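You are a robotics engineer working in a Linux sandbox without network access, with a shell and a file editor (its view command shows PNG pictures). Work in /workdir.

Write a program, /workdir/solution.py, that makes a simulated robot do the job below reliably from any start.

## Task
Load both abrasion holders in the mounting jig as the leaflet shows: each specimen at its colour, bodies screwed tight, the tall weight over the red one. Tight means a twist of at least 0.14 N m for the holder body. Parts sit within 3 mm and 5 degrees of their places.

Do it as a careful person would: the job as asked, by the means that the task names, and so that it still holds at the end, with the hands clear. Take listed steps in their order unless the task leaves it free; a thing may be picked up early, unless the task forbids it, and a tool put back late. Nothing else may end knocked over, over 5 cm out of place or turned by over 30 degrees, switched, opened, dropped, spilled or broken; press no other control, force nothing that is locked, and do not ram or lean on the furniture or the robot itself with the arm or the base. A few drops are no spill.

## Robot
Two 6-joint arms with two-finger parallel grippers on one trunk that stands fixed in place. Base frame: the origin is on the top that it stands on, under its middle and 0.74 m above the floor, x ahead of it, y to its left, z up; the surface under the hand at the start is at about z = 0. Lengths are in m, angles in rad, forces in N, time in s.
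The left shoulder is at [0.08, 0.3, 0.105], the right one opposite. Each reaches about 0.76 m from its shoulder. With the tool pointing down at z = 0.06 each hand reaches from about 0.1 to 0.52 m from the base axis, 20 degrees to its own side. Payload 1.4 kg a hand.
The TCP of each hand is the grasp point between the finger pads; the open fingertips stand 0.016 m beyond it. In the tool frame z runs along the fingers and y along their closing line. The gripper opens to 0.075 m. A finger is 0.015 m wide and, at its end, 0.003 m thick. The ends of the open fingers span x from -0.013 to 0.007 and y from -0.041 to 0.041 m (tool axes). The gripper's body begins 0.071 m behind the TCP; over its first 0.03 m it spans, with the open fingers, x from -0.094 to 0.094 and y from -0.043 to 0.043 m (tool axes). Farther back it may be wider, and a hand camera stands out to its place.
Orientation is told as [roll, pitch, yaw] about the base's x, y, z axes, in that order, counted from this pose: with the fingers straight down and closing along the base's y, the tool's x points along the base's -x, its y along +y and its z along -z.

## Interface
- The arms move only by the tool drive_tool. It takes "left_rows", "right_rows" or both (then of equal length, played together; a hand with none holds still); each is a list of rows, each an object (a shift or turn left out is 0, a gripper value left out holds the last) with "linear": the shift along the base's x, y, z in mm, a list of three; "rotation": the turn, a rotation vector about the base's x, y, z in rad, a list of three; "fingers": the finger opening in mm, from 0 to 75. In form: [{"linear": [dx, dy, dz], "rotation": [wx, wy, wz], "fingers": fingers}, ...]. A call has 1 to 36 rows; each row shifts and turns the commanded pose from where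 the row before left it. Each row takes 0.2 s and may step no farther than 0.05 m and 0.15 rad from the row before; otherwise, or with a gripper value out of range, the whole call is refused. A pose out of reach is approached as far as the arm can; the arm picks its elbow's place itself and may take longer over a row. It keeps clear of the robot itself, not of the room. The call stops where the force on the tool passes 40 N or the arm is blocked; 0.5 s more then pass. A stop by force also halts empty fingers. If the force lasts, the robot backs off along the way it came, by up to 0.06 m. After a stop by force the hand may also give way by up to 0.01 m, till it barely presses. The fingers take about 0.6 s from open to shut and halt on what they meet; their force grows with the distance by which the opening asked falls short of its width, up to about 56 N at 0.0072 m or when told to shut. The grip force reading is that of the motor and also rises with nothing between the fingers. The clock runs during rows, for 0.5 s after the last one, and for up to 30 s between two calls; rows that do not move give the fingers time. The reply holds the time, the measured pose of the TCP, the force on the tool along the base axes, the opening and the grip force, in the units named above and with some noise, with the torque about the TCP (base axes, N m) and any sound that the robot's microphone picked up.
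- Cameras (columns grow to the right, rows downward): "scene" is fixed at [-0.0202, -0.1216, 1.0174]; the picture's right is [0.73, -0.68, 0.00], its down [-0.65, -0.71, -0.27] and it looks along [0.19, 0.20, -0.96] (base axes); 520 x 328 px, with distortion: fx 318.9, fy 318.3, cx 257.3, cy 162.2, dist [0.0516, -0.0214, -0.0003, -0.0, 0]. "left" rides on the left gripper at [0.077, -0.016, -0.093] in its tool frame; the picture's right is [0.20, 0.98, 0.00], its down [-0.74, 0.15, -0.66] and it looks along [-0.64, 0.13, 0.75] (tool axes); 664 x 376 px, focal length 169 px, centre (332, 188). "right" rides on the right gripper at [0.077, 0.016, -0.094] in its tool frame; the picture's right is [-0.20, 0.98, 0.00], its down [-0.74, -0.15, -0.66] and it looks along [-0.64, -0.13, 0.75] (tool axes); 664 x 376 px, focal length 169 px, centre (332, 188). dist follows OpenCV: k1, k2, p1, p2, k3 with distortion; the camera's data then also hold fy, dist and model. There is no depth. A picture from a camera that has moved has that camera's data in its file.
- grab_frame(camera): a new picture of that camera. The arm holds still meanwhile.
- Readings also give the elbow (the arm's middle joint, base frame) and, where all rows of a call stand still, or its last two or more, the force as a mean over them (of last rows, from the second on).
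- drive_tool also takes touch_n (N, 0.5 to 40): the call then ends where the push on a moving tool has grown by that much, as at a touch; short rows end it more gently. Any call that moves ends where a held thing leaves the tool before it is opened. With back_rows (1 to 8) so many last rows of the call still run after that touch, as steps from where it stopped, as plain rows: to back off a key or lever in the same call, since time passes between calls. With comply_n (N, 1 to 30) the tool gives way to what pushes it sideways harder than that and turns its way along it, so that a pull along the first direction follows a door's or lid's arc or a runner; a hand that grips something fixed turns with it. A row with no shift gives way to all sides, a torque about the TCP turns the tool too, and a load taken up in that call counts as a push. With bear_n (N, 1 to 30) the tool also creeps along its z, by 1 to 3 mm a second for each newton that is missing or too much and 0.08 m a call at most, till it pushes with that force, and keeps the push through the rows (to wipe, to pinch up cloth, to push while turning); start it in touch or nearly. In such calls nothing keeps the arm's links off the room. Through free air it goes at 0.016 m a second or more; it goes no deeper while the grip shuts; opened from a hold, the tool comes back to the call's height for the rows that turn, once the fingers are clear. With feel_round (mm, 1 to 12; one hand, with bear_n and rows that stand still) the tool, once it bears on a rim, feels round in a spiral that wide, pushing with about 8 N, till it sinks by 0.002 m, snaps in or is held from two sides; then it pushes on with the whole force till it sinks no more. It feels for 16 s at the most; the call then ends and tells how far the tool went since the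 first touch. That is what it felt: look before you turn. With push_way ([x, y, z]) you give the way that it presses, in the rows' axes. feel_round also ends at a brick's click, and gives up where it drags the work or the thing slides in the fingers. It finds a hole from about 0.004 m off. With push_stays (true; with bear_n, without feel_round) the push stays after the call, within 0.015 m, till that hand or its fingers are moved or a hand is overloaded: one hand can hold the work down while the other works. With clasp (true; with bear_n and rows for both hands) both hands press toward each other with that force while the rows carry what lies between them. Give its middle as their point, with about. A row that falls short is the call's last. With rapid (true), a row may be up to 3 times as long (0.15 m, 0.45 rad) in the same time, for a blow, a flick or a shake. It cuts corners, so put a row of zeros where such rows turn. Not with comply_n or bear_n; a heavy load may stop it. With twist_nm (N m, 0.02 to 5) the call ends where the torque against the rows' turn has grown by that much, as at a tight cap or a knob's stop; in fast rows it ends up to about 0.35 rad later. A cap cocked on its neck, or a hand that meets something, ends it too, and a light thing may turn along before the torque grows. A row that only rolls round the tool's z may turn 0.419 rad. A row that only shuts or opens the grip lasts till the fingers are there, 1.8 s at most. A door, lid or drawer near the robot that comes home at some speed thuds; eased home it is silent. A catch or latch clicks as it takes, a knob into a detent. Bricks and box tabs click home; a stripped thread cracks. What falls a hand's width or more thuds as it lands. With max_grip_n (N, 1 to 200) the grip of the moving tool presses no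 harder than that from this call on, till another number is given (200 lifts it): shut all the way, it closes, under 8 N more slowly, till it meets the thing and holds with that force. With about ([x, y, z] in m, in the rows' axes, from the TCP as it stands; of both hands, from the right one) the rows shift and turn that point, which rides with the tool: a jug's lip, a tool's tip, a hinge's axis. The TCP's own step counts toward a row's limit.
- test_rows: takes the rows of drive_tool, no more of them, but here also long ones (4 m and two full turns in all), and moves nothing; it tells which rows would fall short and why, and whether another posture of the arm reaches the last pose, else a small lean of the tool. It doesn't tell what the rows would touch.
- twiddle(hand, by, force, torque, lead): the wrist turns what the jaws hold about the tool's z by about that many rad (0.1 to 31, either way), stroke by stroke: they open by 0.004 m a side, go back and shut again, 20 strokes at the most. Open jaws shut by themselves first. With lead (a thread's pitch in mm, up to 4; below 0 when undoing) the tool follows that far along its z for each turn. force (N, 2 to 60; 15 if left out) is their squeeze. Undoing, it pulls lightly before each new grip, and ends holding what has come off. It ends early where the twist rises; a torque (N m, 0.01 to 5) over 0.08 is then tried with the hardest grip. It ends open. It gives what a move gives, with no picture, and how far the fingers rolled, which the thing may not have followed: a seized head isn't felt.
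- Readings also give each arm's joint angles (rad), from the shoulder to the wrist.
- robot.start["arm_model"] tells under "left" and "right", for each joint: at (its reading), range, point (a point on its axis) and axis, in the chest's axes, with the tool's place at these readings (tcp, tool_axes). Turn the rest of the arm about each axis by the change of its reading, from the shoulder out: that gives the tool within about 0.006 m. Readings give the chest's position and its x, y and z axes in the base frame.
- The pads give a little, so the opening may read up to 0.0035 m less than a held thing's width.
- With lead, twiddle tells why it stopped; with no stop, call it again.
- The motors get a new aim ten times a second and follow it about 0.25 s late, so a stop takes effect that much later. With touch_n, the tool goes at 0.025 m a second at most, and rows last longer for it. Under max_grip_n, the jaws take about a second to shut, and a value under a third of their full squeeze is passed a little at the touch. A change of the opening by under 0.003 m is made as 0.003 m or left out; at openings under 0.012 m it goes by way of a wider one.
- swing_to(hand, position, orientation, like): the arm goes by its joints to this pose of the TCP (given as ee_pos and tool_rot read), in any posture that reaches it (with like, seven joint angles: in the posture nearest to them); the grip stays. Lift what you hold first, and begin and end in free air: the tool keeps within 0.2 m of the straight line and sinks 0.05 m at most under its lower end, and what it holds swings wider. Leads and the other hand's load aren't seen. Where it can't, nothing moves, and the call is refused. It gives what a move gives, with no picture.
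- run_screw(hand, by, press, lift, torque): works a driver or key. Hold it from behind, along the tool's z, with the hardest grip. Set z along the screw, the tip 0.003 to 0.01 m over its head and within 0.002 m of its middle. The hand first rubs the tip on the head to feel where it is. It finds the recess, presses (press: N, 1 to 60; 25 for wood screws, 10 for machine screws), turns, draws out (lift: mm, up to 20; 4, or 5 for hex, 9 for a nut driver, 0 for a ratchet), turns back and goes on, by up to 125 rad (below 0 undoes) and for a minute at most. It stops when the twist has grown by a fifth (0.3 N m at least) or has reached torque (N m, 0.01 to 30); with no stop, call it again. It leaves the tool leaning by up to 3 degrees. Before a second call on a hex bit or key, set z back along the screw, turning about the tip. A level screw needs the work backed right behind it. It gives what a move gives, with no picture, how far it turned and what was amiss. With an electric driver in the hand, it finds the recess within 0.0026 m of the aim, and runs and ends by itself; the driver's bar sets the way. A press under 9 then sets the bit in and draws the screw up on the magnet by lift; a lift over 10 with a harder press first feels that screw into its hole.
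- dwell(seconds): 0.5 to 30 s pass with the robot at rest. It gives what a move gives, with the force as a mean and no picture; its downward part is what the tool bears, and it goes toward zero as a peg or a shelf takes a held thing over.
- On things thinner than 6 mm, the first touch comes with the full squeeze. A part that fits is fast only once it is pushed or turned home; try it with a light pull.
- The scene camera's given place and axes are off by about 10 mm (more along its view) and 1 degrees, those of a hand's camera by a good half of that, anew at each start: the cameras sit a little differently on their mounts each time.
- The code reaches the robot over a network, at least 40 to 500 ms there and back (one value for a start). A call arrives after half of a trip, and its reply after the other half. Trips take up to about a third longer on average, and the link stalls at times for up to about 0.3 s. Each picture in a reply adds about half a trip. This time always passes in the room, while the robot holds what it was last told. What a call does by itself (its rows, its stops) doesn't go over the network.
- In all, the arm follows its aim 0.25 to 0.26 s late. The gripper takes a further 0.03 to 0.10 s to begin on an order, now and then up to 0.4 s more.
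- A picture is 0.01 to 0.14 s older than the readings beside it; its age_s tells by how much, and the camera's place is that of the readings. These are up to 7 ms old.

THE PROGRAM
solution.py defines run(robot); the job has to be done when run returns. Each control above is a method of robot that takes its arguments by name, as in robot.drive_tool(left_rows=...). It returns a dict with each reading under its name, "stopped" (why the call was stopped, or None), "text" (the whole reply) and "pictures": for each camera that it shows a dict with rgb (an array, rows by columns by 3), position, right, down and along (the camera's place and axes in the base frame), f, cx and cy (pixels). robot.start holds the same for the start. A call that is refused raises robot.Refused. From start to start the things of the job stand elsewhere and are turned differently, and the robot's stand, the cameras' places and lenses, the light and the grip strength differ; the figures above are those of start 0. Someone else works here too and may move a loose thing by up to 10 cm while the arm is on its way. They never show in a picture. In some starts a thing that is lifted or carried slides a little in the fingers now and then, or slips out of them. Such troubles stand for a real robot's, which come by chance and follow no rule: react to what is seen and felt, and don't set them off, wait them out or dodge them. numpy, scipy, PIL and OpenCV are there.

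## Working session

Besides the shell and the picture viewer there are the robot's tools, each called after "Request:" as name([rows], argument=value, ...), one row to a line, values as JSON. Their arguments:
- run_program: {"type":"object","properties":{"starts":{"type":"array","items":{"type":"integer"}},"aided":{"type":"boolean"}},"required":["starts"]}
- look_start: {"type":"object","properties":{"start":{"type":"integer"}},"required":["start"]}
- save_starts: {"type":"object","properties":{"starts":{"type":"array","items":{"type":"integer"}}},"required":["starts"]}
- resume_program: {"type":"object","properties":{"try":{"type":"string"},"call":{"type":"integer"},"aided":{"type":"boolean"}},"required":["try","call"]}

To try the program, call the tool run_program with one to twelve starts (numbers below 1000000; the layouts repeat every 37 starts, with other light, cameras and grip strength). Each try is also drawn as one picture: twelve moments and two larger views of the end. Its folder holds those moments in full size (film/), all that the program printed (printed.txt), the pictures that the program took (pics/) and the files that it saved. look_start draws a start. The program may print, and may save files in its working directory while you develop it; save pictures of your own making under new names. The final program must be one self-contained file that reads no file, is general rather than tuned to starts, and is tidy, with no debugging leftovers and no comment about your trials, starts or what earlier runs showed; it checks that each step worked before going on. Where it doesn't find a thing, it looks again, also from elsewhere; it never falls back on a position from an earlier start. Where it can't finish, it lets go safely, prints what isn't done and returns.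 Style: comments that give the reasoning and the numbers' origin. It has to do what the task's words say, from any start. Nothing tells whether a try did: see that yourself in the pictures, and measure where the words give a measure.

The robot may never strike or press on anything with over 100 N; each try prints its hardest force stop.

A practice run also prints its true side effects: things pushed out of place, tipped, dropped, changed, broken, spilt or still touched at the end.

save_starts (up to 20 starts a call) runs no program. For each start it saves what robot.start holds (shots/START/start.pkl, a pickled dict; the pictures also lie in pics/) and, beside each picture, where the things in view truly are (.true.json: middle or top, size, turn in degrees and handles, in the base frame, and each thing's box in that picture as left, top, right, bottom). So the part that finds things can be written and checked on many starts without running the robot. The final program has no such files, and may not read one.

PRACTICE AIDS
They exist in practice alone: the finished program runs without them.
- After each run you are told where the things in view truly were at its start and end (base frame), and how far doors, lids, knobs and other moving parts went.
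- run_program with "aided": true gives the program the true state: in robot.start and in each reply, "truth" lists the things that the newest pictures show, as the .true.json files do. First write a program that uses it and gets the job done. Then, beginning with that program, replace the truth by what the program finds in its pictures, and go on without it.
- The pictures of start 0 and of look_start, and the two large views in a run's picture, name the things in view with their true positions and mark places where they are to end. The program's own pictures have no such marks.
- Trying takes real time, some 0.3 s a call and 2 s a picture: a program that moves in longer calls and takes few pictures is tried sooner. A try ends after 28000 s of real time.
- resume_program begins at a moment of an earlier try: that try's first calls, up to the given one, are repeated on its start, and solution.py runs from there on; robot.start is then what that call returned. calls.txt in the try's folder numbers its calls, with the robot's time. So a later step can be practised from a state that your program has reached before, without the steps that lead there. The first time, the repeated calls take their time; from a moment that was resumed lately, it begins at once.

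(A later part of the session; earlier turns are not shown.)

```bash
cd /workdir; cat src/a_base.py src/b_shapes.py
```

```text
"""Load two abrasion holders in their mounting jig, as the leaflet shows."""
from collections import namedtuple

import cv2
import numpy as np
from scipy.spatial import ConvexHull
from scipy.spatial.transform import Rotation

MM = 0.001
UP = np.array([0.0, 0.0, 1.0])
FINGERS_DOWN = np.diag([-1.0, 1.0, -1.0])   # the tool's axes at roll = pitch = yaw = 0


# ---------------------------------------------------------------------------- geometry

def turn(w):
    """Rotation matrices of rotation vectors."""
    w = np.asarray(w, float)
    return Rotation.from_rotvec(w.reshape(-1, 3)).as_matrix().reshape(w.shape + (3,))


def turn_of(R):
    """Rotation vectors of rotation matrices."""
    return Rotation.from_matrix(R.reshape(-1, 3, 3)).as_rotvec().reshape(R.shape[:-1])


def about_z(angle):
    return turn(np.multiply.outer(angle, UP))


def yaw_of(R):
    return np.arctan2(R[1, 0] - R[0, 1], R[0, 0] + R[1, 1])


def wrap(angle, period=2 * np.pi):
    return (angle + period / 2) % period - period / 2


def unit(v):
    return v / (np.linalg.norm(v, axis=-1, keepdims=True) + 1e-12)


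def apply(R, v):
    return (R @ v[..., None])[..., 0]


def twists(point, R):
    """Shifts along and turns about the axes R at a point, as six twists at the origin."""
    J = np.zeros((6, 6))
    J[:3, :3] = J[3:, 3:] = R
    J[:3, 3:] = np.cross(point, R.T).T
    return J


# A pose, with the twist that a change of each entry of the belief gives it.
Frame = namedtuple("Frame", "p R J")


def attach(parent, p, R, entries, belief):
    """The frame at (p, R) in the parent, corrected by six entries of the belief."""
    error = belief.x[entries]
    place = parent.p + parent.R @ (p + error[:3])
    J = parent.J.copy()
    J[:, entries] += twists(place, parent.R)
    return Frame(place, parent.R @ turn(error[3:]) @ R, J)


class Belief:
    """One Kalman filter over the errors of both arms and the poses of all things."""

    SIZE = 240

    def __init__(self):
        self.x = np.zeros(self.SIZE)
        self.P = np.zeros((self.SIZE, self.SIZE))
        self.used = 0

    def add(self, sigma):
        entries = np.arange(self.used, self.used + len(sigma))
        self.used += len(sigma)
        self.reset(entries, sigma)
        return entries

    def reset(self, entries, sigma):
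        self.fade(entries, np.zeros(len(entries)), sigma)

    def fade(self, entries, keep, sigma):
        """Keep a share of what is known of these entries; the rest is noise of size sigma."""
        self.x[entries] *= keep
        self.P[entries] *= keep[:, None]
        self.P[:, entries] *= keep
        self.P[entries, entries] += (1 - keep ** 2) * np.square(sigma)

    def loosen(self, entries, sigma):
        self.P[entries, entries] += np.square(sigma)

    def copy(self):
        return self.x.copy(), self.P.copy()

    def restore(self, copy):
        self.x, self.P = copy[0].copy(), copy[1].copy()

    def measure(self, J, miss, sigma):
        gain = np.linalg.solve(J @ self.P @ J.T + np.eye(len(J)) * sigma ** 2, J @ self.P).T
        self.x += gain @ miss
        self.P -= gain @ J @ self.P

    def frame(self, posture=None):
        """The table: the root of all frames."""
        return Frame(np.zeros(3), np.eye(3), np.zeros((6, self.SIZE)))


# ---------------------------------------------------------------------------- the arms' model

class Chain:
    """Kinematics of one arm as its readings tell them, for many postures at once."""

    def __init__(self, model, chest):
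        moving = [i for i, (low, high) in enumerate(model["range"]) if high > low]
        self.moving = moving
        self.zero = np.array(model["at"])[moving]
        self.limits = np.array(model["range"])[moving]
        self.points = np.array(model["point"])[moving] + chest
        self.axes = unit(np.array(model["axis"])[moving])
        self.tcp = np.array(model["tcp"]) + chest
        self.tool = Rotation.from_matrix(np.array(model["tool_axes"]).T).as_matrix()
        self.cross = np.cross(np.eye(3), self.axes[:, None])
        self.foot = self.points[0] * [1, 1, 0]

    def forward(self, q):
        """TCP, tool axes, and a point and the axis of each joint."""
        angle = (q - self.zero)[..., None, None]
        steps = np.eye(3) + np.sin(angle) * self.cross + (1 - np.cos(angle)) * (self.cross @ self.cross)
        R, shift, points, axes = np.eye(3), np.zeros(q.shape[:-1] + (3,)), [], []
        for i in range(6):
            points.append(R @ self.points[i] + shift)
            R = R @ steps[..., i, :, :]
            axes.append(R @ self.axes[i])
            shift = points[-1] - R @ self.points[i]
        return R @ self.tcp + shift, R @ self.tool, np.stack(points, -2), np.stack(axes, -2)

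    def inverse(self, p, R, seed=None):
        """Joint angles for tool poses (Newton's method), and which of them could be solved."""
        p = np.broadcast_to(p, np.broadcast_shapes(p.shape, R.shape[:-1]))
        if seed is None:
            # Elbow up and wrist unflipped, as the arm starts; turned toward the pose.
            away = p - self.foot
            bearing = np.arctan2(away[..., 1], away[..., 0])
            roll = wrap(bearing - np.arctan2(-R[..., 0, 1], R[..., 1, 1]))
            side = self.axes[0, 2]
            seed = np.stack(np.broadcast_arrays(side * bearing, 0.3, 1.3, 1.2, np.pi / 2, side * roll), -1)
        q = np.array(np.broadcast_to(seed, p.shape[:-1] + (6,)))
        for _ in range(14):
            at, axes_at, points, axes = self.forward(q)
            miss = np.concatenate([p - at, turn_of(R @ np.swapaxes(axes_at, -1, -2))], -1)
            if np.abs(miss).max() < 1e-6:
                break
            Jt = np.concatenate([np.cross(axes, at[..., None, :] - points), axes], -1)
            normal = Jt @ np.swapaxes(Jt, -1, -2) + 1e-6 * np.eye(6)
            step = np.linalg.solve(normal, Jt @ miss[..., None])[..., 0]
            q += step / np.maximum(1, np.abs(step).max(-1, keepdims=True) / 0.4)
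        return q, np.abs(miss).max(-1) < 1e-4

    def room(self, q):
        """The angle left to the nearest joint limit."""
        return np.minimum(q - self.limits[:, 0], self.limits[:, 1] - q).min(-1)

    def torques(self, q, payload=0.0):
        """Gravity's torque on each joint (N m), from rough masses at elbow, wrist and gripper."""
        p, R, points, axes = self.forward(q)
        torque = np.zeros(q.shape)
        for mass, place, carried_by in ((1.4, points[..., 2, :], 2), (1.0, points[..., 3, :], 3),
                                        (0.9, p + R @ [-0.035, 0, -0.11], 6), (payload, p, 6)):
            torque[..., :carried_by] -= 9.81 * mass * np.cross(axes, place[..., None, :] - points)[..., :carried_by, 2]
        return torque


# What is read of an arm at one moment; side tells which way each joint last moved (-1 to 1).
Posture = namedtuple("Posture", "arm q side opening payload")


class ArmModel:
    """Where a hand and its camera truly are, given the readings and the belief."""

    # What the fixed errors leave unexplained, per joint; it changes as the joint moves.
    DRIFT = np.array([1.2, 1.0, 1.0, 1.5, 2.0, 2.5]) * 1e-3

    def __init__(self, name, start, belief):
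        self.name, self.belief = name, belief
        self.chain = Chain(start["arm_model"][name], np.array([0, 0, round(start["chest position"][2], 3)]))
        p, R = self.read_pose(start)
        picture = start["pictures"][name]
        self.mount = R.T @ (picture["position"] - p), R.T @ camera_axes(picture)
        self.posture = Posture(self, self.chain.zero, np.zeros(6), start[name + "_gripper_width"], 0.0)
        # Priors: the hands lie 2 to 6 degrees from their readings, shared out over the joints'
        # zeros, their sag (rad per N m), their play and the stand; the cameras are 5 mm and
        # half a degree off on their mounts.
        self.offset = belief.add([0.025] * 6)
        self.sag = belief.add([0, 0.004, 0.005, 0.01, 0.01, 0.01])
        self.play = belief.add([0.002] * 6)
        self.stand = belief.add([0.008, 0.004, 0.003] + [0.015] * 3)
        self.lens = belief.add([0.005] * 3 + [0.007] * 3)
        self.drift = belief.add(self.DRIFT)

    def read_pose(self, reply):
        rot = Rotation.from_euler("xyz", reply[self.name + "_tool_rot"])
        return np.array(reply[self.name + "_ee_pos"]), rot.as_matrix() @ FINGERS_DOWN

    def errors(self, posture):
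        """The entries of the belief that add to the joints' readings, each with its factor."""
        return ((self.offset, 1), (self.sag, self.chain.torques(posture.q, posture.payload)),
                (self.play, -posture.side), (self.drift, 1))

    def bend(self, posture):
        return sum(self.belief.x[entries] * factor for entries, factor in self.errors(posture))

    def footing(self):
        return attach(self.belief.frame(), self.chain.foot, np.eye(3), self.stand, self.belief)

    def truly(self, posture):
        """Like Chain.forward, but with all that is known of the arm's errors."""
        stand, foot = self.footing(), self.chain.foot
        p, R, points, axes = self.chain.forward(posture.q + self.bend(posture))
        return stand.p + (p - foot) @ stand.R.T, stand.R @ R, stand.p + (points - foot) @ stand.R.T, axes @ stand.R.T

    def reach(self, p, R, seed=None):
        """The readings at which the tool truly has these poses, and the room left to the limits."""
        stand = self.footing()
        bent, solved = self.chain.inverse((p - stand.p) @ stand.R + self.chain.foot, stand.R.T @ R, seed)
        q = bent
        for _ in range(2):
            q = bent - self.bend(self.posture._replace(q=q))
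        return q, np.where(solved, self.chain.room(q), -1)

    def frame(self, posture=None):
        """The tool's true frame, now or in an earlier posture."""
        if posture is None or posture.arm is not self:
            posture = self.posture
        p, R, points, axes = self.truly(posture)
        J = self.footing().J
        for entries, factor in self.errors(posture):
            J[:, entries] = np.vstack([np.cross(points, axes).T, axes.T]) * factor
        return Frame(p, R, J)

    def camera(self, posture=None):
        return attach(self.frame(posture), *self.mount, self.lens, self.belief)


def camera_axes(picture):
    axes = np.array([picture["right"], picture["down"], picture["along"]]).T
    return Rotation.from_matrix(axes).as_matrix()
from a_base import *  # dev


# ---------------------------------------------------------------------------- shapes

def ring_of(radius, z, n, centre=(0, 0), phase=0.0):
    a = phase + np.arange(n) * 2 * np.pi / n
    return np.c_[centre[0] + radius * np.cos(a), centre[1] + radius * np.sin(a), np.full(n, float(z))]


def hexagon(flats, z, centre=(0, 0)):
    """Corners of a hexagon that wide across its flats, one of them along y."""
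    return ring_of(flats / np.sqrt(3), z, 6, centre, np.pi / 6)


def rectangle(length, width, z, centre=(0, 0)):
    corners = np.array([[-1, -1], [1, -1], [1, 1], [-1, 1]]) * [length / 2, width / 2] + centre
    return np.c_[corners, np.full(4, float(z))]


def faces(*corners):
    """The planes (normal, offset) that bound the convex hull of corners given in mm."""
    return np.unique(ConvexHull(np.vstack(corners) * MM).equations.round(6), axis=0)


class Shape:
    """The edges that a thing shows and the convex pieces, some with a hole, that it fills (mm)."""

    def __init__(self):
        self.points, self.ways = np.zeros((0, 3)), np.zeros((0, 3))
        self.walls, self.pieces, self.corners = [], [], np.zeros((0, 3))

    def edge(self, points, ways):
        self.points = np.vstack([self.points, points * MM])
        self.ways = np.vstack([self.ways, np.broadcast_to(unit(ways), points.shape)])

    def line(self, a, b, n):
        a, b = np.array(a, float), np.array(b, float)
        self.edge(a + np.outer((np.arange(n) + 1) / (n + 1), b - a), b - a)

    def outline(self, corners, counts):
        for i, corner in enumerate(corners):
            self.line(corners[i - 1], corner, counts[i % len(counts)])

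    def circle(self, radius, z, n, centre=(0, 0)):
        self.edge(ring_of(radius, z, n, centre), ring_of(1, 0, n, phase=np.pi / 2))

    def piece(self, *corners, hole=None):
        self.pieces.append((faces(*corners), hole))
        self.corners = np.vstack([self.corners, np.vstack(corners) * MM])

    def lathe(self, outside, bore=(), centre=(0, 0), n=36):
        """A turned part from its outer and inner profile, each a list of (radius, height)."""
        for radius, z in (*outside, *bore):
            self.circle(radius, z, n if radius > 13 else n // 2, centre)
        hole = None
        if bore:
            radius, bottom = max(bore)[0], min(z for _, z in bore)
            hole = faces(ring_of(radius, bottom - 0.5, 20, centre), ring_of(radius, 200, 20, centre))
        for (r0, z0), (r1, z1) in zip(outside, outside[1:]):
            if z1 > z0:
                self.piece(ring_of(r0, z0, 20, centre), ring_of(r1, z1, 20, centre), hole=hole)
            if z1 > z0 + 5:
                self.walls.append(np.array([*centre, r0, z0, r1, z1]) * MM)
        return self

    def edges_from(self, eye):
        """Points on the edges and their directions, with the round walls' outlines seen from eye."""
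        points, ways = [self.points], [self.ways]
        for x, y, r0, z0, r1, z1 in self.walls:
            dx, dy = eye[0] - x, eye[1] - y
            cosine = (r0 + (r1 - r0) * (eye[2] - z0) / (z1 - z0)) / np.hypot(dx, dy)
            if abs(cosine) < 0.9:
                along = np.linspace(0.15, 0.85, 3 + int((z1 - z0 + 0.0013) / 0.004))
                for a in np.arctan2(dy, dx) + np.arccos(cosine) * np.array([-1, 1]):
                    low, high = (np.array([x + r * np.cos(a), y + r * np.sin(a), z]) for r, z in ((r0, z0), (r1, z1)))
                    points.append(low + np.outer(along, high - low))
                    ways.append(np.tile(unit(high - low), (len(along), 1)))
        return np.vstack(points), np.vstack(ways)

    def distance(self, points):
        """How far the points are from the shape, at least."""
        return np.min([(points @ planes[:, :3].T + planes[:, 3]).max(-1) for planes, _ in self.pieces], 0)

    def hides(self, points, eye, grow):
        """Which points the shape, grown by so much, hides from the eye."""
        low, high = self.corners.min(0), self.corners.max(0)
        rays, middle = unit(eye - points), (low + high) / 2 - points
        passing = middle - rays * (middle * rays).sum(1, keepdims=True).clip(0)
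        near = np.linalg.norm(passing, axis=1) < np.linalg.norm(high - low) / 2 + 0.002
        if not near.any():
            return near
        points = points[near]

        def span(planes, grow):
            depth = points @ planes[:, :3].T + planes[:, 3] - grow
            rate = (eye - points) @ planes[:, :3].T
            at = -depth / np.where(np.abs(rate) < 1e-9, 1e-9, rate)
            return np.where(rate <= -1e-9, at, 0).max(1).clip(0), np.where(rate > -1e-9, at, 1).min(1).clip(max=1)

        hidden = np.zeros(len(points), bool)
        for planes, hole in self.pieces:
            enter, leave = span(planes, grow)
            hit = enter < leave
            if hole is not None and hit.any():
                free_from, free_to = span(hole, -grow)
                hit &= (enter < free_from) | (leave > free_to)
            hidden |= hit
        near[near] = hidden
        return near


# All sizes are in mm, measured in close pictures of the hand cameras. A thing's origin is the
# middle of its underside; x runs along the jig and the board, y away from the robot.

def jig_shape():
    """A plate with two hexagonal pockets, a label before each, and four screws."""
    jig = Shape()
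    jig.piece(rectangle(230, 115.8, 0), rectangle(230, 115.8, 11))
    for z in (0, 11):
        jig.outline(rectangle(230, 115.8, z), (14, 28))
    for x in (-55, 55):
        at = (x, 8)
        jig.piece(hexagon(66, 11, at), hexagon(66, 16.8, at), hole=faces(hexagon(53.6, 0, at), hexagon(53.6, 99, at)))
        for flats in (53.6, 66):
            for z in (11, 16.8):
                jig.outline(hexagon(flats, z, at), (4,))
        jig.outline(rectangle(25.8, 13.8, 12.1, (x - 20, -44)), (3, 6))
        for y in (-46.1, 46.1):
            jig.circle(4.3, 14.3, 6, (np.sign(x) * 103.2, y))
    return jig


def board_shape():
    """A plate with two sleeves for the spindles."""
    board = Shape()
    board.piece(rectangle(180, 120, 0), rectangle(180, 120, 8.5))
    for z in (0, 8.5):
        board.outline(rectangle(180, 120, z), (16, 24))
    for y in (-30, 30):
        board.lathe([(10.8, 8.5), (10.8, 33.4)], [(6.3, 33.4)], centre=(62, y), n=16)
    return board


def ring_shape():
    """A threaded collar on a hexagon, with a lip inside that carries the specimen."""
    ring = Shape().lathe([(22.4, 5.9), (22.4, 15.2)], [(19.6, 14.7), (19.6, 1.6), (14.3, 1.6)])
    ring.piece(hexagon(50.1, 0), hexagon(50.1, 5.9), hole=ring.pieces[0][1])
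    for z in (0, 5.9):
        ring.outline(hexagon(50.1, z), (6,))
    return ring


def spindle_shape():
    """A shaft with a collar. Its lower end mirrors the ground, and a dark bore would pass for it."""
    spindle = Shape().lathe([(4.9, 0), (4.9, 39.8), (8.5, 39.8), (8.5, 54), (4.9, 54), (4.9, 91.2), (3.3, 95)])
    above = spindle.points[:, 2] > 0
    spindle.points, spindle.ways = spindle.points[above], spindle.ways[above]
    return spindle


def finger_shape(side):
    """A finger in the tool's axes, with its pad at y = 0: it grows thicker and wider upward."""
    finger = Shape()
    levels = [np.array([(6.5, 0, z), (6.5, side * thick, z), (far, side * thick, z), (far, 0, z)])
              for z, thick, far in ((16, 2.6, -5.9), (-10.9, 7.4, -25.9), (-50, 23.7, -55), (-71, 27, -45))]
    for low, high in zip(levels, levels[1:]):
        finger.piece(low, high)
    for corner, level, n in ((1, 0, 12), (1, 1, 16), (3, 0, 12), (3, 1, 12)):
        finger.line(levels[level][corner], levels[level + 1][corner], n)
    finger.line(levels[0][0], levels[0][3], 5)
    finger.line(levels[0][0], levels[0][1], 2)
    return finger


def block(*corners):
    shape = Shape()
    shape.piece(*corners)
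    return shape


SHAPES = {
    "jig": jig_shape(),
    "board": board_shape(),
    "leaflet": block(rectangle(420, 193, 0), rectangle(420, 6, 265)),
    "ring": ring_shape(),
    "specimen": Shape().lathe([(18.7, 0), (18.7, 2)]),
    "foam": Shape().lathe([(18.7, 0), (18.7, 3)]),
    "insert": Shape().lathe([(18.5, 0), (18.5, 3.5), (7.35, 3.5), (7.35, 15.3), (6.5, 20)]),
    "body": Shape().lathe([(27.6, 0), (27.6, 18.3), (11.95, 26.3), (11.95, 48)], [(5.3, 46.8)]),
    "spindle": spindle_shape(),
    "low weight": Shape().lathe([(26.8, 0), (26.8, 19.6)], [(6.2, 18.2)]),
    "tall weight": Shape().lathe([(26.8, 0), (26.8, 30.7)], [(6.2, 29.3)]),
    ("finger", 1): finger_shape(1),
    ("finger", -1): finger_shape(-1),
    "palm": block(rectangle(80, 125, -62, (-25, 0)), rectangle(100, 125, -140, (-25, 0))),
}
```

```bash
cd /workdir; cat src/c_vision.py src/d_scene.py
```

```text
from b_shapes import *  # dev


# ---------------------------------------------------------------------------- things and pictures

class Thing:
    """A shape at a pose in its parent's frame: on the table, on another thing or in a hand."""

    def __init__(self, kind, belief):
        self.kind, self.shape, self.belief = kind, SHAPES[kind], belief
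        self.entries = belief.add([0] * 6)
        self.swell = belief.add([0])
        self.parent, self.last_place = None, np.array([0.3, 0, 0])      # not found yet

    def put(self, parent, p, R, sigma):
        self.parent, self.p, self.R = parent, np.array(p, float), R
        self.belief.reset(self.entries, sigma)
        # Blur and glare move edges by about 0.3 mm, so the thing looks too large or too small,
        # and that must not be taken for its distance.
        self.belief.reset(self.swell, [0.0008 / np.ptp(self.shape.corners[:, 0])])

    def forget(self):
        self.parent, self.last_place = None, self.frame().p * [1, 1, 0]

    def hand_over(self, parent, sigma):
        """Leave the thing where it is, but let it belong to another frame from now on."""
        own, new = self.frame(), parent.frame()
        self.put(parent, (own.p - new.p) @ new.R, new.R.T @ own.R, sigma)

    def frame(self, posture=None):
        return attach(self.parent.frame(posture), self.p, self.R, self.entries, self.belief)


class HandPart:
    """A finger (side 1 or -1) or the gripper's body (side 0)."""

    def __init__(self, arm, side):
        self.parent, self.side = arm, side
        self.kind = ("finger", side) if side else "palm"
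        self.shape, self.swell = SHAPES[self.kind], []

    def frame(self, posture):
        tool = self.parent.frame(posture)
        return tool._replace(p=tool.p + tool.R[:, 1] * self.side * posture.opening / 2)


def sample(image, pixels, how=cv2.INTER_LINEAR, border=cv2.BORDER_CONSTANT):
    pixels = pixels.astype(np.float32).clip(-999, 9999)
    return cv2.remap(image, pixels[..., 0], pixels[..., 1], how, borderMode=border)


Fit = namedtuple("Fit", "quality points shift gain step spread")
NO_FIT = Fit(0.0, 0, 0.0, None, None, None)


class View:
    """A hand camera's picture, and the fitting of known shapes to its edges."""

    def __init__(self, picture, posture):
        self.posture, self.arm, self.belief = posture, posture.arm, posture.arm.belief
        self.focal = picture["f"]
        self.centre = np.array([picture["cx"], picture["cy"]]) - 0.5    # pixel middles are whole numbers
        self.image = cv2.GaussianBlur(picture["rgb"].astype(np.float32), (0, 0), 0.6)
        self.size = np.array(self.image.shape[1::-1])
        self.hand = [HandPart(self.arm, side) for side in (1, -1, 0)]
        self.layers = {}

    def camera(self):
        return self.arm.camera(self.posture)

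    def project(self, local):
        return local[..., :2] / np.maximum(local[..., 2:], 0.005) * self.focal + self.centre

    def pixels(self, points):
        camera = self.camera()
        return self.project((points - camera.p) @ camera.R)

    def on_level(self, pixel, z):
        """Where a pixel's ray meets the height z, and the area (m2) that the pixel covers there."""
        camera = self.camera()
        ray = camera.R @ np.append((pixel - self.centre) / self.focal, 1)
        depth = (camera.p[2] - z) / max(-ray[2], 1e-3)
        return camera.p + depth * ray, (depth / self.focal) ** 2 / max(-ray[2], 1e-3)

    def pin(self, thing, point, pixel):
        """Tell the belief that this point of the thing shows at that pixel."""
        camera, frame = self.camera(), thing.frame(self.posture)
        at = frame.p + frame.R @ point
        local = (at - camera.p) @ camera.R
        pull = np.c_[np.eye(2), -local[:2] / local[2]] @ camera.R.T * self.focal / local[2]
        self.belief.measure(np.c_[pull, np.cross(at, pull)] @ (frame.J - camera.J), pixel - self.project(local), 1.5)

    def tints(self):
        """Logarithms of red over green, blue over green and brightness, less those of the table.

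        Taking the green table as the reference removes the camera's colour cast and exposure.
        """
        if "tints" not in self.layers:
            r, g, b = np.log(self.image + 12).transpose(2, 0, 1)
            tints = np.dstack([r - g, b - g, (r + g + b) / 3])
            near = tints[:self.size[1] // 2:3, ::3].reshape(-1, 3)      # the half that looks down
            green = (near[:, :2] < -0.06).all(1)
            table = np.median(near[green], 0) if green.sum() > 300 else np.array([-0.2, -0.2, 5.0])
            self.layers["tints"] = (tints - table).astype(np.float32)
        return self.layers["tints"]

    def mask(self, colour):
        """Which pixels have that colour; the limits lie about halfway between the colours."""
        if colour not in self.layers:
            red, blue, light = self.tints().transpose(2, 0, 1)
            if colour == "table":
                mask = (red + blue < 0.2) & (np.abs(red - blue) < 0.13) & (light > -1.1)
            elif colour == "odd":
                # Chrome mirrors the table's colour, but it isn't as even as the table.
                rough = cv2.morphologyEx(light, cv2.MORPH_GRADIENT, np.ones((3, 3))) > 0.2
                mask = rough | (self.mask("table") == 0)
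            elif colour == "red":
                mask = (red > 0.5) & (red - blue > 0.25) & (blue > -0.02)
            elif colour == "blue":
                mask = (blue > 0.3) & (blue - red > 0.23)
            elif colour == "yellow":
                mask = (red > 0.18) & (red - blue > 0.25) & (blue < 0.05)
            else:
                mask = light < -0.55
            self.layers[colour] = mask.astype(np.float32)
        return self.layers[colour]

    def free(self):
        """Which pixels the hand leaves free."""
        if "free" not in self.layers:
            camera = self.camera()
            pixels = np.stack(np.meshgrid(*(np.arange(2, n, 4) for n in self.size)), -1)
            rays = np.dstack([(pixels - self.centre) / self.focal, np.ones(pixels.shape[:2])])
            free = self.visible(camera.p + 0.5 * rays.reshape(-1, 3) @ camera.R.T, ()).reshape(pixels.shape[:2])
            self.layers["free"] = cv2.resize(free.astype(np.float32), tuple(self.size), interpolation=cv2.INTER_NEAREST)
        return self.layers["free"]

    def spots(self, colour):
        """Middle pixel, place and area of each patch of a colour, taken as lying 15 mm high."""
        mask = self.mask(colour)
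        _, _, stats, middles = cv2.connectedComponentsWithStats(mask.astype(np.uint8))
        found = []
        for count, pixel in zip(stats[1:, cv2.CC_STAT_AREA], middles[1:]):
            place, area = self.on_level(pixel, 0.015)
            if count >= 6 and np.linalg.norm(place - self.camera().p) < 0.6:
                found.append((pixel, place, area * count))
        return found

    def ways(self, blur):
        """Thin edges as (cos, sin) of twice their normal's angle: clutter cancels when blurred."""
        if 0 not in self.layers:
            gx, gy = (cv2.Scharr(self.image, -1, dx, 1 - dx) / 32 for dx in (1, 0))
            xx, yy, xy = (cv2.GaussianBlur((a * b).mean(2), (0, 0), 0.5) for a, b in ((gx, gx), (gy, gy), (gx, gy)))
            power = xx + yy + 1e-3
            crest = power / cv2.dilate(power, np.ones((3, 3)))
            # Chrome against the table and black on black give weak edges, so all edges that
            # stand out from the grain count alike.
            grain = max(4 * np.median(power), 4.0)
            self.layers[0] = np.dstack([xx - yy, 2 * xy]) * (crest / (power + grain))[..., None]
        if blur not in self.layers:
            self.layers[blur] = cv2.GaussianBlur(self.layers[0], (0, 0), blur)
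        return self.layers[blur]

    def visible(self, points, others, own=None, camera=None):
        """Which points (table frame) lie in the picture, hidden by neither the hand nor the things."""
        camera = camera or self.camera()
        local = (points - camera.p) @ camera.R
        pixels = self.project(local)
        seen = (local[:, 2] > 0.02) & (pixels > 3).all(1) & (pixels < self.size - 4).all(1)
        for other in (*self.hand, *others):
            if other is not own and seen.any():
                frame = other.frame(self.posture)
                seen[seen] = ~other.shape.hides((points[seen] - frame.p) @ frame.R, (camera.p - frame.p) @ frame.R,
                                                0.001 if other in self.hand else 0.0005)
        return seen

    def edges(self, thing, frame, camera, others):
        """The thing's visible edge points and their directions, in the camera's axes."""
        eye = (camera.p - frame.p) @ frame.R
        points, ways = thing.shape.edges_from(eye)
        keep = ~thing.shape.hides(points, eye, -0.0002)
        points, ways = points[keep] @ frame.R.T + frame.p, ways[keep] @ frame.R.T
        keep = self.visible(points, others, thing, camera)
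        nearer = self.belief.x[thing.swell].sum() * self.middle(thing, frame, camera)
        return (points[keep] - camera.p) @ camera.R - nearer, ways[keep] @ camera.R

    def middle(self, thing, frame, camera):
        return (frame.p + frame.R @ thing.shape.corners.mean(0) - camera.p) @ camera.R

    def normals(self, points, ways):
        return unit(np.cross(points, ways)[..., :2])

    def agreement(self, points, normals, blur):
        """How well the picture's edges follow the model's, point by point (1 at the most)."""
        doubled = np.stack([normals[..., 0] ** 2 - normals[..., 1] ** 2, 2 * normals[..., 0] * normals[..., 1]], -1)
        return (sample(self.ways(blur), self.project(points)) * doubled).sum(-1)

    def offsets(self, pixels, normals, reach):
        """The distance (px) along each normal to the best edge within reach, and its weight."""
        steps = np.arange(-reach - 1, reach + 1.1, 0.25)
        line = pixels[:, None] + steps[:, None] * normals[:, None]
        beside = normals[:, None, ::-1] * [0.8, -0.8]
        profile = sum(sample(self.image, line + k * beside, cv2.INTER_CUBIC, cv2.BORDER_REPLICATE) for k in (-1, 0, 1)) / 3
        slope, steps = np.linalg.norm(profile[:, 6:] - profile[:, :-6], axis=2), steps[4:-4]
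        before, at, after = slope[:, :-2], slope[:, 1:-1], slope[:, 2:]
        worth = np.sqrt(at) * ((at >= before) & (at > after)) * np.exp(-0.5 * (steps / reach) ** 2)
        best = np.arange(len(pixels)), worth.argmax(1)
        bend = np.minimum(before[best] - 2 * at[best] + after[best], -1e-6)
        weight = (worth[best] > 0) * at[best] ** 2 / (at[best] ** 2 + 20 ** 2)
        return steps[best[1]] + (0.125 * (before[best] - after[best]) / bend).clip(-0.25, 0.25), weight

    def fit(self, thing, others=()):
        """Search the poses that the belief allows for the one at which the thing's edges match.

        The pose relative to the camera is written as six standard deviations (step), so that the
        same search serves a thing on the table, a thing in the fingers and an uncalibrated camera.
        """
        camera, frame = self.camera(), thing.frame(self.posture)
        points, ways = self.edges(thing, frame, camera, others)
        if len(points) < 15:
            return NO_FIT
        pivot = points.mean(0)
        pivot_at = camera.p + camera.R @ pivot
        J = np.linalg.solve(twists(pivot_at, camera.R), frame.J - camera.J)
        J[:3, thing.swell] -= self.middle(thing, frame, camera)[:, None]
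        # The added floor stands for the errors of the shapes, which no number of pictures removes.
        root = np.linalg.cholesky(J @ self.belief.P @ J.T + np.diag([1e-4] * 3 + [7e-4] * 3) ** 2)

        def moved(points, ways, step):
            motion = step @ root.T
            Rt = np.swapaxes(turn(motion[..., 3:]), -1, -2)
            return (points - pivot) @ Rt + pivot + motion[..., None, :3], ways @ Rt

        def slopes(points, normals):
            pull = np.c_[normals, -(normals * points[:, :2]).sum(1) / points[:, 2]] * self.focal / points[:, 2:]
            return np.c_[pull, np.cross(points - pivot, pull)] @ root

        def refine(points, ways, step):
            for reach in (2.5, 2, 1.5, 1.25, 1.25):
                at, along = moved(points, ways, step)
                normals = self.normals(at, along)
                miss, weight = self.offsets(self.project(at), normals, reach)
                # Neighbouring points err alike: all of them count as 60 points of 0.35 px at most.
                weight *= min(1, 60 / len(at)) / 0.35 ** 2
                A, change = slopes(at, normals), np.zeros(6)
                for _ in range(3):
                    robust = weight / (1 + ((miss - A @ change) / (0.35 * reach)) ** 2)
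                    information = np.eye(6) + A.T @ (A * robust[:, None])
                    change = np.linalg.solve(information, A.T @ (robust * miss) - step)
                step = step + change
            at, along = moved(points, ways, step)
            quality = self.agreement(at[None], self.normals(at, along), 0.4).mean()
            return quality - 0.002 * step @ step, quality, step, information

        # Coarse to fine: keep the best poses and scatter new ones round them, ever closer.
        A = slopes(points, self.normals(points, ways))
        sizes, directions = np.linalg.eigh(A.T @ A / len(A))
        sizes = np.sqrt(sizes.clip(1e-9))       # px per standard deviation
        few = np.linspace(0, len(points) - 1, min(len(points), 140)).astype(int)
        random, beam = np.random.default_rng(0), np.zeros((1, 6))
        scatter = 1.4 * np.ones(6)
        count = int(np.clip(60 * np.prod(1 + sizes / 1.5), 200, 4000))
        for blur in (8, 5, 3, 2, 1.3, 0.8):
            if blur <= max(0.5 * sizes.max(), 0.8):
                steps = beam[np.arange(count) % len(beam)]
                steps[len(beam):] += (random.standard_normal((count - len(beam), 6)) * scatter) @ directions.T
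                at, along = moved(points[few], ways[few], steps)
                score = self.agreement(at, self.normals(at, along), blur).mean(1) * max(blur, 1) - 0.002 * (steps ** 2).sum(1)
                beam = steps[np.argsort(-score)[:count // 25]]
                scatter = np.minimum(0.7 * blur / sizes, 0.5)
        starts = [beam[0]]
        for step in beam:
            if len(starts) < 3 and all(np.sqrt(np.mean((A @ (step - s)) ** 2)) > 1.2 for s in starts):
                starts.append(step)
        step = max((refine(points, ways, s) for s in starts), key=lambda result: result[0])[2]

        if np.abs(A @ step).max() > 3:      # far from the guess, other edges are in sight
            motion = root @ step
            back = turn(-motion[3:])
            shifted = camera._replace(p=pivot_at - camera.R @ back @ (pivot + motion[:3]), R=camera.R @ back)
            points, ways = self.edges(thing, frame, shifted, others)
            if len(points) < 15:
                return NO_FIT
            points, ways = (points - pivot - motion[:3]) @ back.T + pivot, ways @ back.T
        _, quality, step, information = refine(points, ways, step)
        gain = np.linalg.solve(root, J @ self.belief.P).T
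        return Fit(quality, len(points), np.linalg.norm(step), gain, step, np.linalg.inv(information))

    def accept(self, fit):
        self.belief.x += fit.gain @ fit.step
        self.belief.P -= fit.gain @ (np.eye(6) - fit.spread) @ fit.gain.T
from c_vision import *  # dev


# ---------------------------------------------------------------------------- the scene

VERBOSE = False  # dev
LOOSE = ("ring", "ring", "insert", "insert", "body", "body", "low weight", "tall weight")
# Where the two coloured patches lie on the jig (labels) and the board (specimens), and their area.
PATCHES = {"jig": (np.array([[-75, -44, 12], [35, -44, 12]]) * MM, 355e-6),
           "board": (np.array([[-60, -30, 22], [0, -30, 22]]) * MM, 1130e-6)}
# The share of a shape's edges that usually matches in a right fit; wrong fits reach half of it.
USUAL = {"jig": 0.6, "board": 0.52, "specimen": 0.6, "foam": 0.6, "ring": 0.4, "insert": 0.48,
         "body": 0.5, "spindle": 0.27, "low weight": 0.62, "tall weight": 0.62}


def lying(spread, yaw=0.0):
    """The uncertainty of a thing that lies flat on its parent."""
    return [spread, spread, 0, 0, 0, yaw]


class Scene:
    """All things of the job, and the ways to find them in pictures."""

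    def __init__(self, belief, arms):
        self.belief, self.arms = belief, arms
        self.jig, self.board, self.leaflet = (Thing(kind, belief) for kind in ("jig", "board", "leaflet"))
        self.specimens, self.foams, self.spindles = (
            [Thing(kind, belief) for _ in range(2)] for kind in ("specimen", "foam", "spindle"))
        self.loose = [Thing(kind, belief) for kind in LOOSE]
        self.probe = Thing("ring", belief)
        self.colours = {}       # for the jig and the board: which colour lies first along x
        self.bare = np.zeros((0, 3))    # places that have been seen to be bare table

    def things(self):
        every = (self.jig, self.board, self.leaflet, *self.specimens, *self.foams, *self.spindles, *self.loose)
        return [thing for thing in every if thing.parent]

    def doubts(self, view, thing):
        """What may have changed unnoticed, ever more of it: entries of the belief, and by how much."""
        hexagonal = thing.kind == "ring"
        if thing is self.jig:                   # it is screwed down, so the arm has flexed
            return [(view.arm.drift, 4 * view.arm.DRIFT)]
        if thing is self.board:                 # pushed, or moved by someone
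            return [(thing.entries, lying(0.005, 0.05)), (thing.entries, lying(0.06, 0.25))]
        if thing.parent in self.arms:           # slid or swung between the pads
            # A lean toward the camera looks much like a shift, so it is the last thing assumed.
            return [(thing.entries, [0.003, 0.0003, 0.003, 0, 0.01, 0.15 * hexagonal]),
                    (thing.entries, [0.008, 0.0005, 0.008, 0.01, 0.2, 0.15 * hexagonal])]
        if thing.parent is self.belief:
            return [(thing.entries, lying(0.008, 0.25 * hexagonal))]
        if thing.kind == "spindle":             # it leans by up to 4 degrees in its sleeve
            return [(thing.entries, [0.001, 0.001, 0, 0.04, 0.04, 0])]
        return [(thing.entries, lying(0.002, 0.05 * hexagonal))]

    def locate(self, view, thing):
        """Fit a thing to a picture; tell whether it was seen, or None if too little of it is in view.

        The belief is only loosened where that explains the picture clearly better.
        """
        enough = 90 if thing in (self.jig, self.board) else 25
        fit, before = view.fit(thing, self.things()), self.belief.copy()
        if fit.points < enough:
            return None
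        rating, chosen = fit.quality / USUAL[thing.kind] * (fit.shift < 6), before
        if VERBOSE: print("      fit", thing.kind, "%.2f %d %.1f" % (rating, fit.points, fit.shift))  # dev
        clearly = 0.3 if thing.parent in self.arms else 0.15
        for level, (entries, sigma) in enumerate(self.doubts(view, thing)):
            if rating < (1.1, 0.62)[level]:
                self.belief.loosen(entries, sigma)
                wide = view.fit(thing, self.things())
                if wide.quality / USUAL[thing.kind] > max(rating + clearly, 0.75) and wide.points >= enough:
                    fit, rating, chosen = wide, wide.quality / USUAL[thing.kind], self.belief.copy()
                    print("      WIDE", level, thing.kind, "%.2f %d %.1f" % (rating, fit.points, fit.shift))  # dev
                self.belief.restore(before)
        if rating > 0.62:
            self.belief.restore(chosen)
            view.accept(fit)
        return bool(rating > 0.62)

    def share(self, view, colour, place, radius):
        """The share of a level patch that has that colour, or None if it is mostly hidden."""
        points = np.vstack([ring_of(radius * k, 0, 12) for k in (0.5, 1)]) + place
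        points = points[view.visible(points, [t for t in self.things() if np.linalg.norm((t.frame().p - place)[:2]) > 0.01])]
        return sample(view.mask(colour), view.pixels(points)[None]).mean() if len(points) >= 16 else None

    def forget_gone(self, view):
        """Forget the parts near the camera in whose place the bare table shows; tell whether any."""
        gone = []
        for part in self.loose:
            if part.parent is self.belief and np.linalg.norm(part.frame().p - view.camera().p) < 0.35:
                odd = self.share(view, "odd", part.frame().p + 0.004 * UP, 0.018)
                if odd is not None and odd < 0.25 and not self.locate(view, part):
                    gone.append(part)
        for part in gone:
            part.forget()
        return gone

    def recall(self, view):
        """Place an earlier picture's camera anew, by the jig and the board where it shows them."""
        self.belief.reset(view.arm.drift, view.arm.DRIFT)
        return [self.locate(view, thing) for thing in (self.jig, self.board) if thing.parent]

    def find_plate(self, plate, views):
        """Find the jig or the board by its blue and red patch; return the picture that shows it."""
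        marks, area = PATCHES[plate.kind]
        pairs = []
        for view in views:
            blues, reds = ([s for s in view.spots(c) if 0.15 < s[2] / area < 2.5] for c in ("blue", "red"))
            pairs += [(view, blue, red) for blue in blues for red in reds
                      if 0.65 < np.linalg.norm(blue[1] - red[1]) / np.linalg.norm(marks[1] - marks[0]) < 1.4]
        pairs.sort(key=lambda pair: np.linalg.norm(pair[1][1] + pair[2][1] - 2 * pair[0].camera().p))
        known, before = plate.parent, self.belief.copy()
        for view, blue, red in pairs[:12]:
            for colours, spots in ((("blue", "red"), (blue, red)), (("red", "blue"), (red, blue))):
                self.belief.reset(view.arm.drift, view.arm.DRIFT)
                if not known:
                    way = spots[1][1] - spots[0][1]
                    R = about_z(np.arctan2(way[1], way[0]))
                    plate.put(self.belief, (spots[0][1] - R @ marks[0]) * [1, 1, 0], R, lying(0.1, 0.3))
                for mark, spot in zip(marks, spots):
                    view.pin(plate, mark, spot[0])
                self.belief.loosen(plate.entries, lying(0 if known else 0.002, 0 if known else 0.02))
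                if self.locate(view, plate):
                    self.colours[plate] = colours
                    return view
                self.belief.restore(before)
        plate.parent = known
        return None

    def stock_board(self):
        """The discs lie on 20 mm high pedestals in a 60 mm grid; the spindles stand in sleeves."""
        for i in range(2):
            self.specimens[i].put(self.board, [0.06 * i - 0.06, -0.03, 0.02], np.eye(3), lying(0.001))
            self.foams[i].put(self.board, [0.06 * i - 0.06, 0.03, 0.02], np.eye(3), lying(0.001))
            self.spindles[i].put(self.board, [0.062, 0.06 * i - 0.03, 0.01], np.eye(3), [4e-4, 4e-4, 0, 0.01, 0.01, 0])

    def find_leaflet(self, views):
        """Find the leaflet's stand behind the jig: its face hides the table, and green lies round it."""
        along = np.linspace(-0.2, 0.2, 9)
        face = [(x, -0.0965 + z * 0.364, z) for x in along for z in (0.008, 0.03)]
        face += [(x, -0.0965 + z * 0.364, z) for x in (-0.2, 0.2) for z in (0.06, 0.1, 0.15)]
        around = [(x, y, 0) for x in along for y in (-0.105, -0.125)]
        around += [(x, y, 0) for x in (-0.22, -0.24, 0.22, 0.24) for y in (-0.095, -0.085)]
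        points = np.array(face + around)
        sign = np.r_[-np.ones(len(face)), np.ones(len(around))]
        jig = self.jig.frame()
        best = np.array([0, 0.3, 0])
        for span, count in (((0.3, 0.16, 0.36), (25, 17, 9)), ((0.025, 0.02, 0.09), (9, 9, 9))):
            poses = best + np.stack(np.meshgrid(*(np.linspace(-s, s, n) for s, n in zip(span, count))), -1).reshape(-1, 3)
            at = (points @ np.swapaxes(about_z(poses[:, 2]), 1, 2) + poses[:, None] * [1, 1, 0]) @ jig.R.T + jig.p
            total, seen = 0, 0
            for view in views:
                pixels = view.pixels(at)
                total = total + sample((2 * view.mask("table") - 1) * view.free(), pixels)
                seen = seen + sample(view.free(), pixels)
            score = (total / (seen + 1) * sign).mean(1)
            best = poses[score.argmax()]
        self.leaflet.put(self.belief, jig.p + jig.R @ (best * [1, 1, 0]), jig.R @ about_z(best[2]), [0] * 6)
        return score.max()

    def odd_places(self, views):
        """Places of about a part's size that differ from the table in all pictures that show them."""
        cell = 0.004
        grid = np.stack(np.meshgrid(np.arange(-0.08, 0.76, cell), np.arange(-0.76, 0.76, cell), 0.008, indexing="ij"), -1)[:, :, 0]
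        total, weight, plain = (np.zeros(grid.shape[:2], np.float32) for _ in range(3))
        for view in views:
            camera = view.camera()
            distance = np.linalg.norm(grid - camera.p, axis=2)
            seen = distance < 0.62
            seen[seen] = view.visible(grid[seen], self.things())
            sharpness = seen * camera.p[2] / distance ** 3
            total += sharpness * sample(view.mask("odd"), view.pixels(grid))
            weight += sharpness
        # The mast's foot, the arms' base plates and the leaflet's rim are no parts.
        weight *= (np.hypot(grid[..., 0], grid[..., 1]) > 0.075) & (grid[..., 0] > 0)
        for arm in self.arms:
            weight *= (np.abs(grid - arm.footing().p)[..., :2] > [0.045, 0.11]).any(2)
        room = np.ones(grid.shape[:2])
        for thing in (self.leaflet, self.jig, self.board):
            if thing.parent:
                frame = thing.frame()
                room = np.minimum(room, thing.shape.distance((grid * [1, 1, 0.5] - frame.p) @ frame.R) - 0.006 * (thing is self.leaflet))
        weight *= room > 0.006
        known = (weight > 0).astype(np.float32)
        odd = total / (weight + 1e-6) * known

        def share(inner, outer):
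            radius = np.hypot(*np.mgrid[-16:17, -16:17]) * cell
            kernel = ((radius >= inner) & (radius < outer)).astype(np.float32)
            count = cv2.filter2D(known, -1, kernel, borderType=cv2.BORDER_CONSTANT)
            return cv2.filter2D(odd, -1, kernel, borderType=cv2.BORDER_CONSTANT) / (count + 0.15 * kernel.sum())

        inside, outside = share(0, 0.024), share(0.034, 0.06)
        bare = (cv2.erode(known, np.ones((17, 17))) > 0) & (share(0, 0.045) < 0.08)
        self.bare = np.unique(np.vstack([self.bare, grid[::10, ::10][bare[::10, ::10]] * [1, 1, 0]]), axis=0)
        score = cv2.GaussianBlur(inside - 0.6 * outside, (0, 0), 1)
        peaks = (score == cv2.dilate(score, np.ones((9, 9)))) & (score > 0.2) & (outside < 0.5) & (room > 0.012)
        return (grid[peaks] * [1, 1, 0])[np.argsort(-score[peaks])][:24]

    def rate(self, kind, place, views):
        """How well a part of that kind near that place explains the pictures (1 is usual), and its frame."""
        probe, before = self.probe, self.belief.copy()
        probe.kind, probe.shape = kind, SHAPES[kind]
        probe.put(self.belief, place, np.eye(3), lying(0.009, 0.4 if kind == "ring" else 0))
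        qualities = []
        for view in views:
            if view.posture is not view.arm.posture:
                self.belief.reset(view.arm.drift, view.arm.DRIFT)
            fit = view.fit(probe, self.things())
            qualities.append(fit.quality / USUAL[kind] * min(1, fit.points / 45))
            if qualities[-1] > 0.5:
                view.accept(fit)
        frame = probe.frame()
        self.belief.restore(before)
        return np.mean(qualities), frame

    def find_parts(self, views):
        """Look for the loose parts that are still missing; each place goes to the kind that fits best."""
        finds, kinds = [], dict.fromkeys(part.kind for part in self.loose if not part.parent)
        for place in self.odd_places(views) if kinds else ():
            showing = [v for v in views if v.visible(ring_of(0.025, 0.02, 8) + place, self.things()).sum() >= 6]
            showing.sort(key=lambda view: np.linalg.norm(view.camera().p - place))
            if showing:
                rated = {kind: self.rate(kind, place, showing[:3]) for kind in kinds}
                kind = max(rated, key=lambda k: rated[k][0])
                finds.append((rated[kind][0], kind, rated[kind][1]))
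        for rating, kind, frame in sorted(finds, key=lambda find: -find[0]):
            missing = [part for part in self.loose if part.kind == kind and not part.parent]
            apart = all(np.linalg.norm(part.frame().p - frame.p) > 0.035 for part in self.loose if part.parent)
            if rating > 0.5: print("   find", kind, round(rating, 2), frame.p.round(3), bool(missing and apart))  # dev
            if rating > 0.65 and missing and apart:
                missing[0].put(self.belief, frame.p, frame.R, lying(0.004, 0.25 if kind == "ring" else 0))
```

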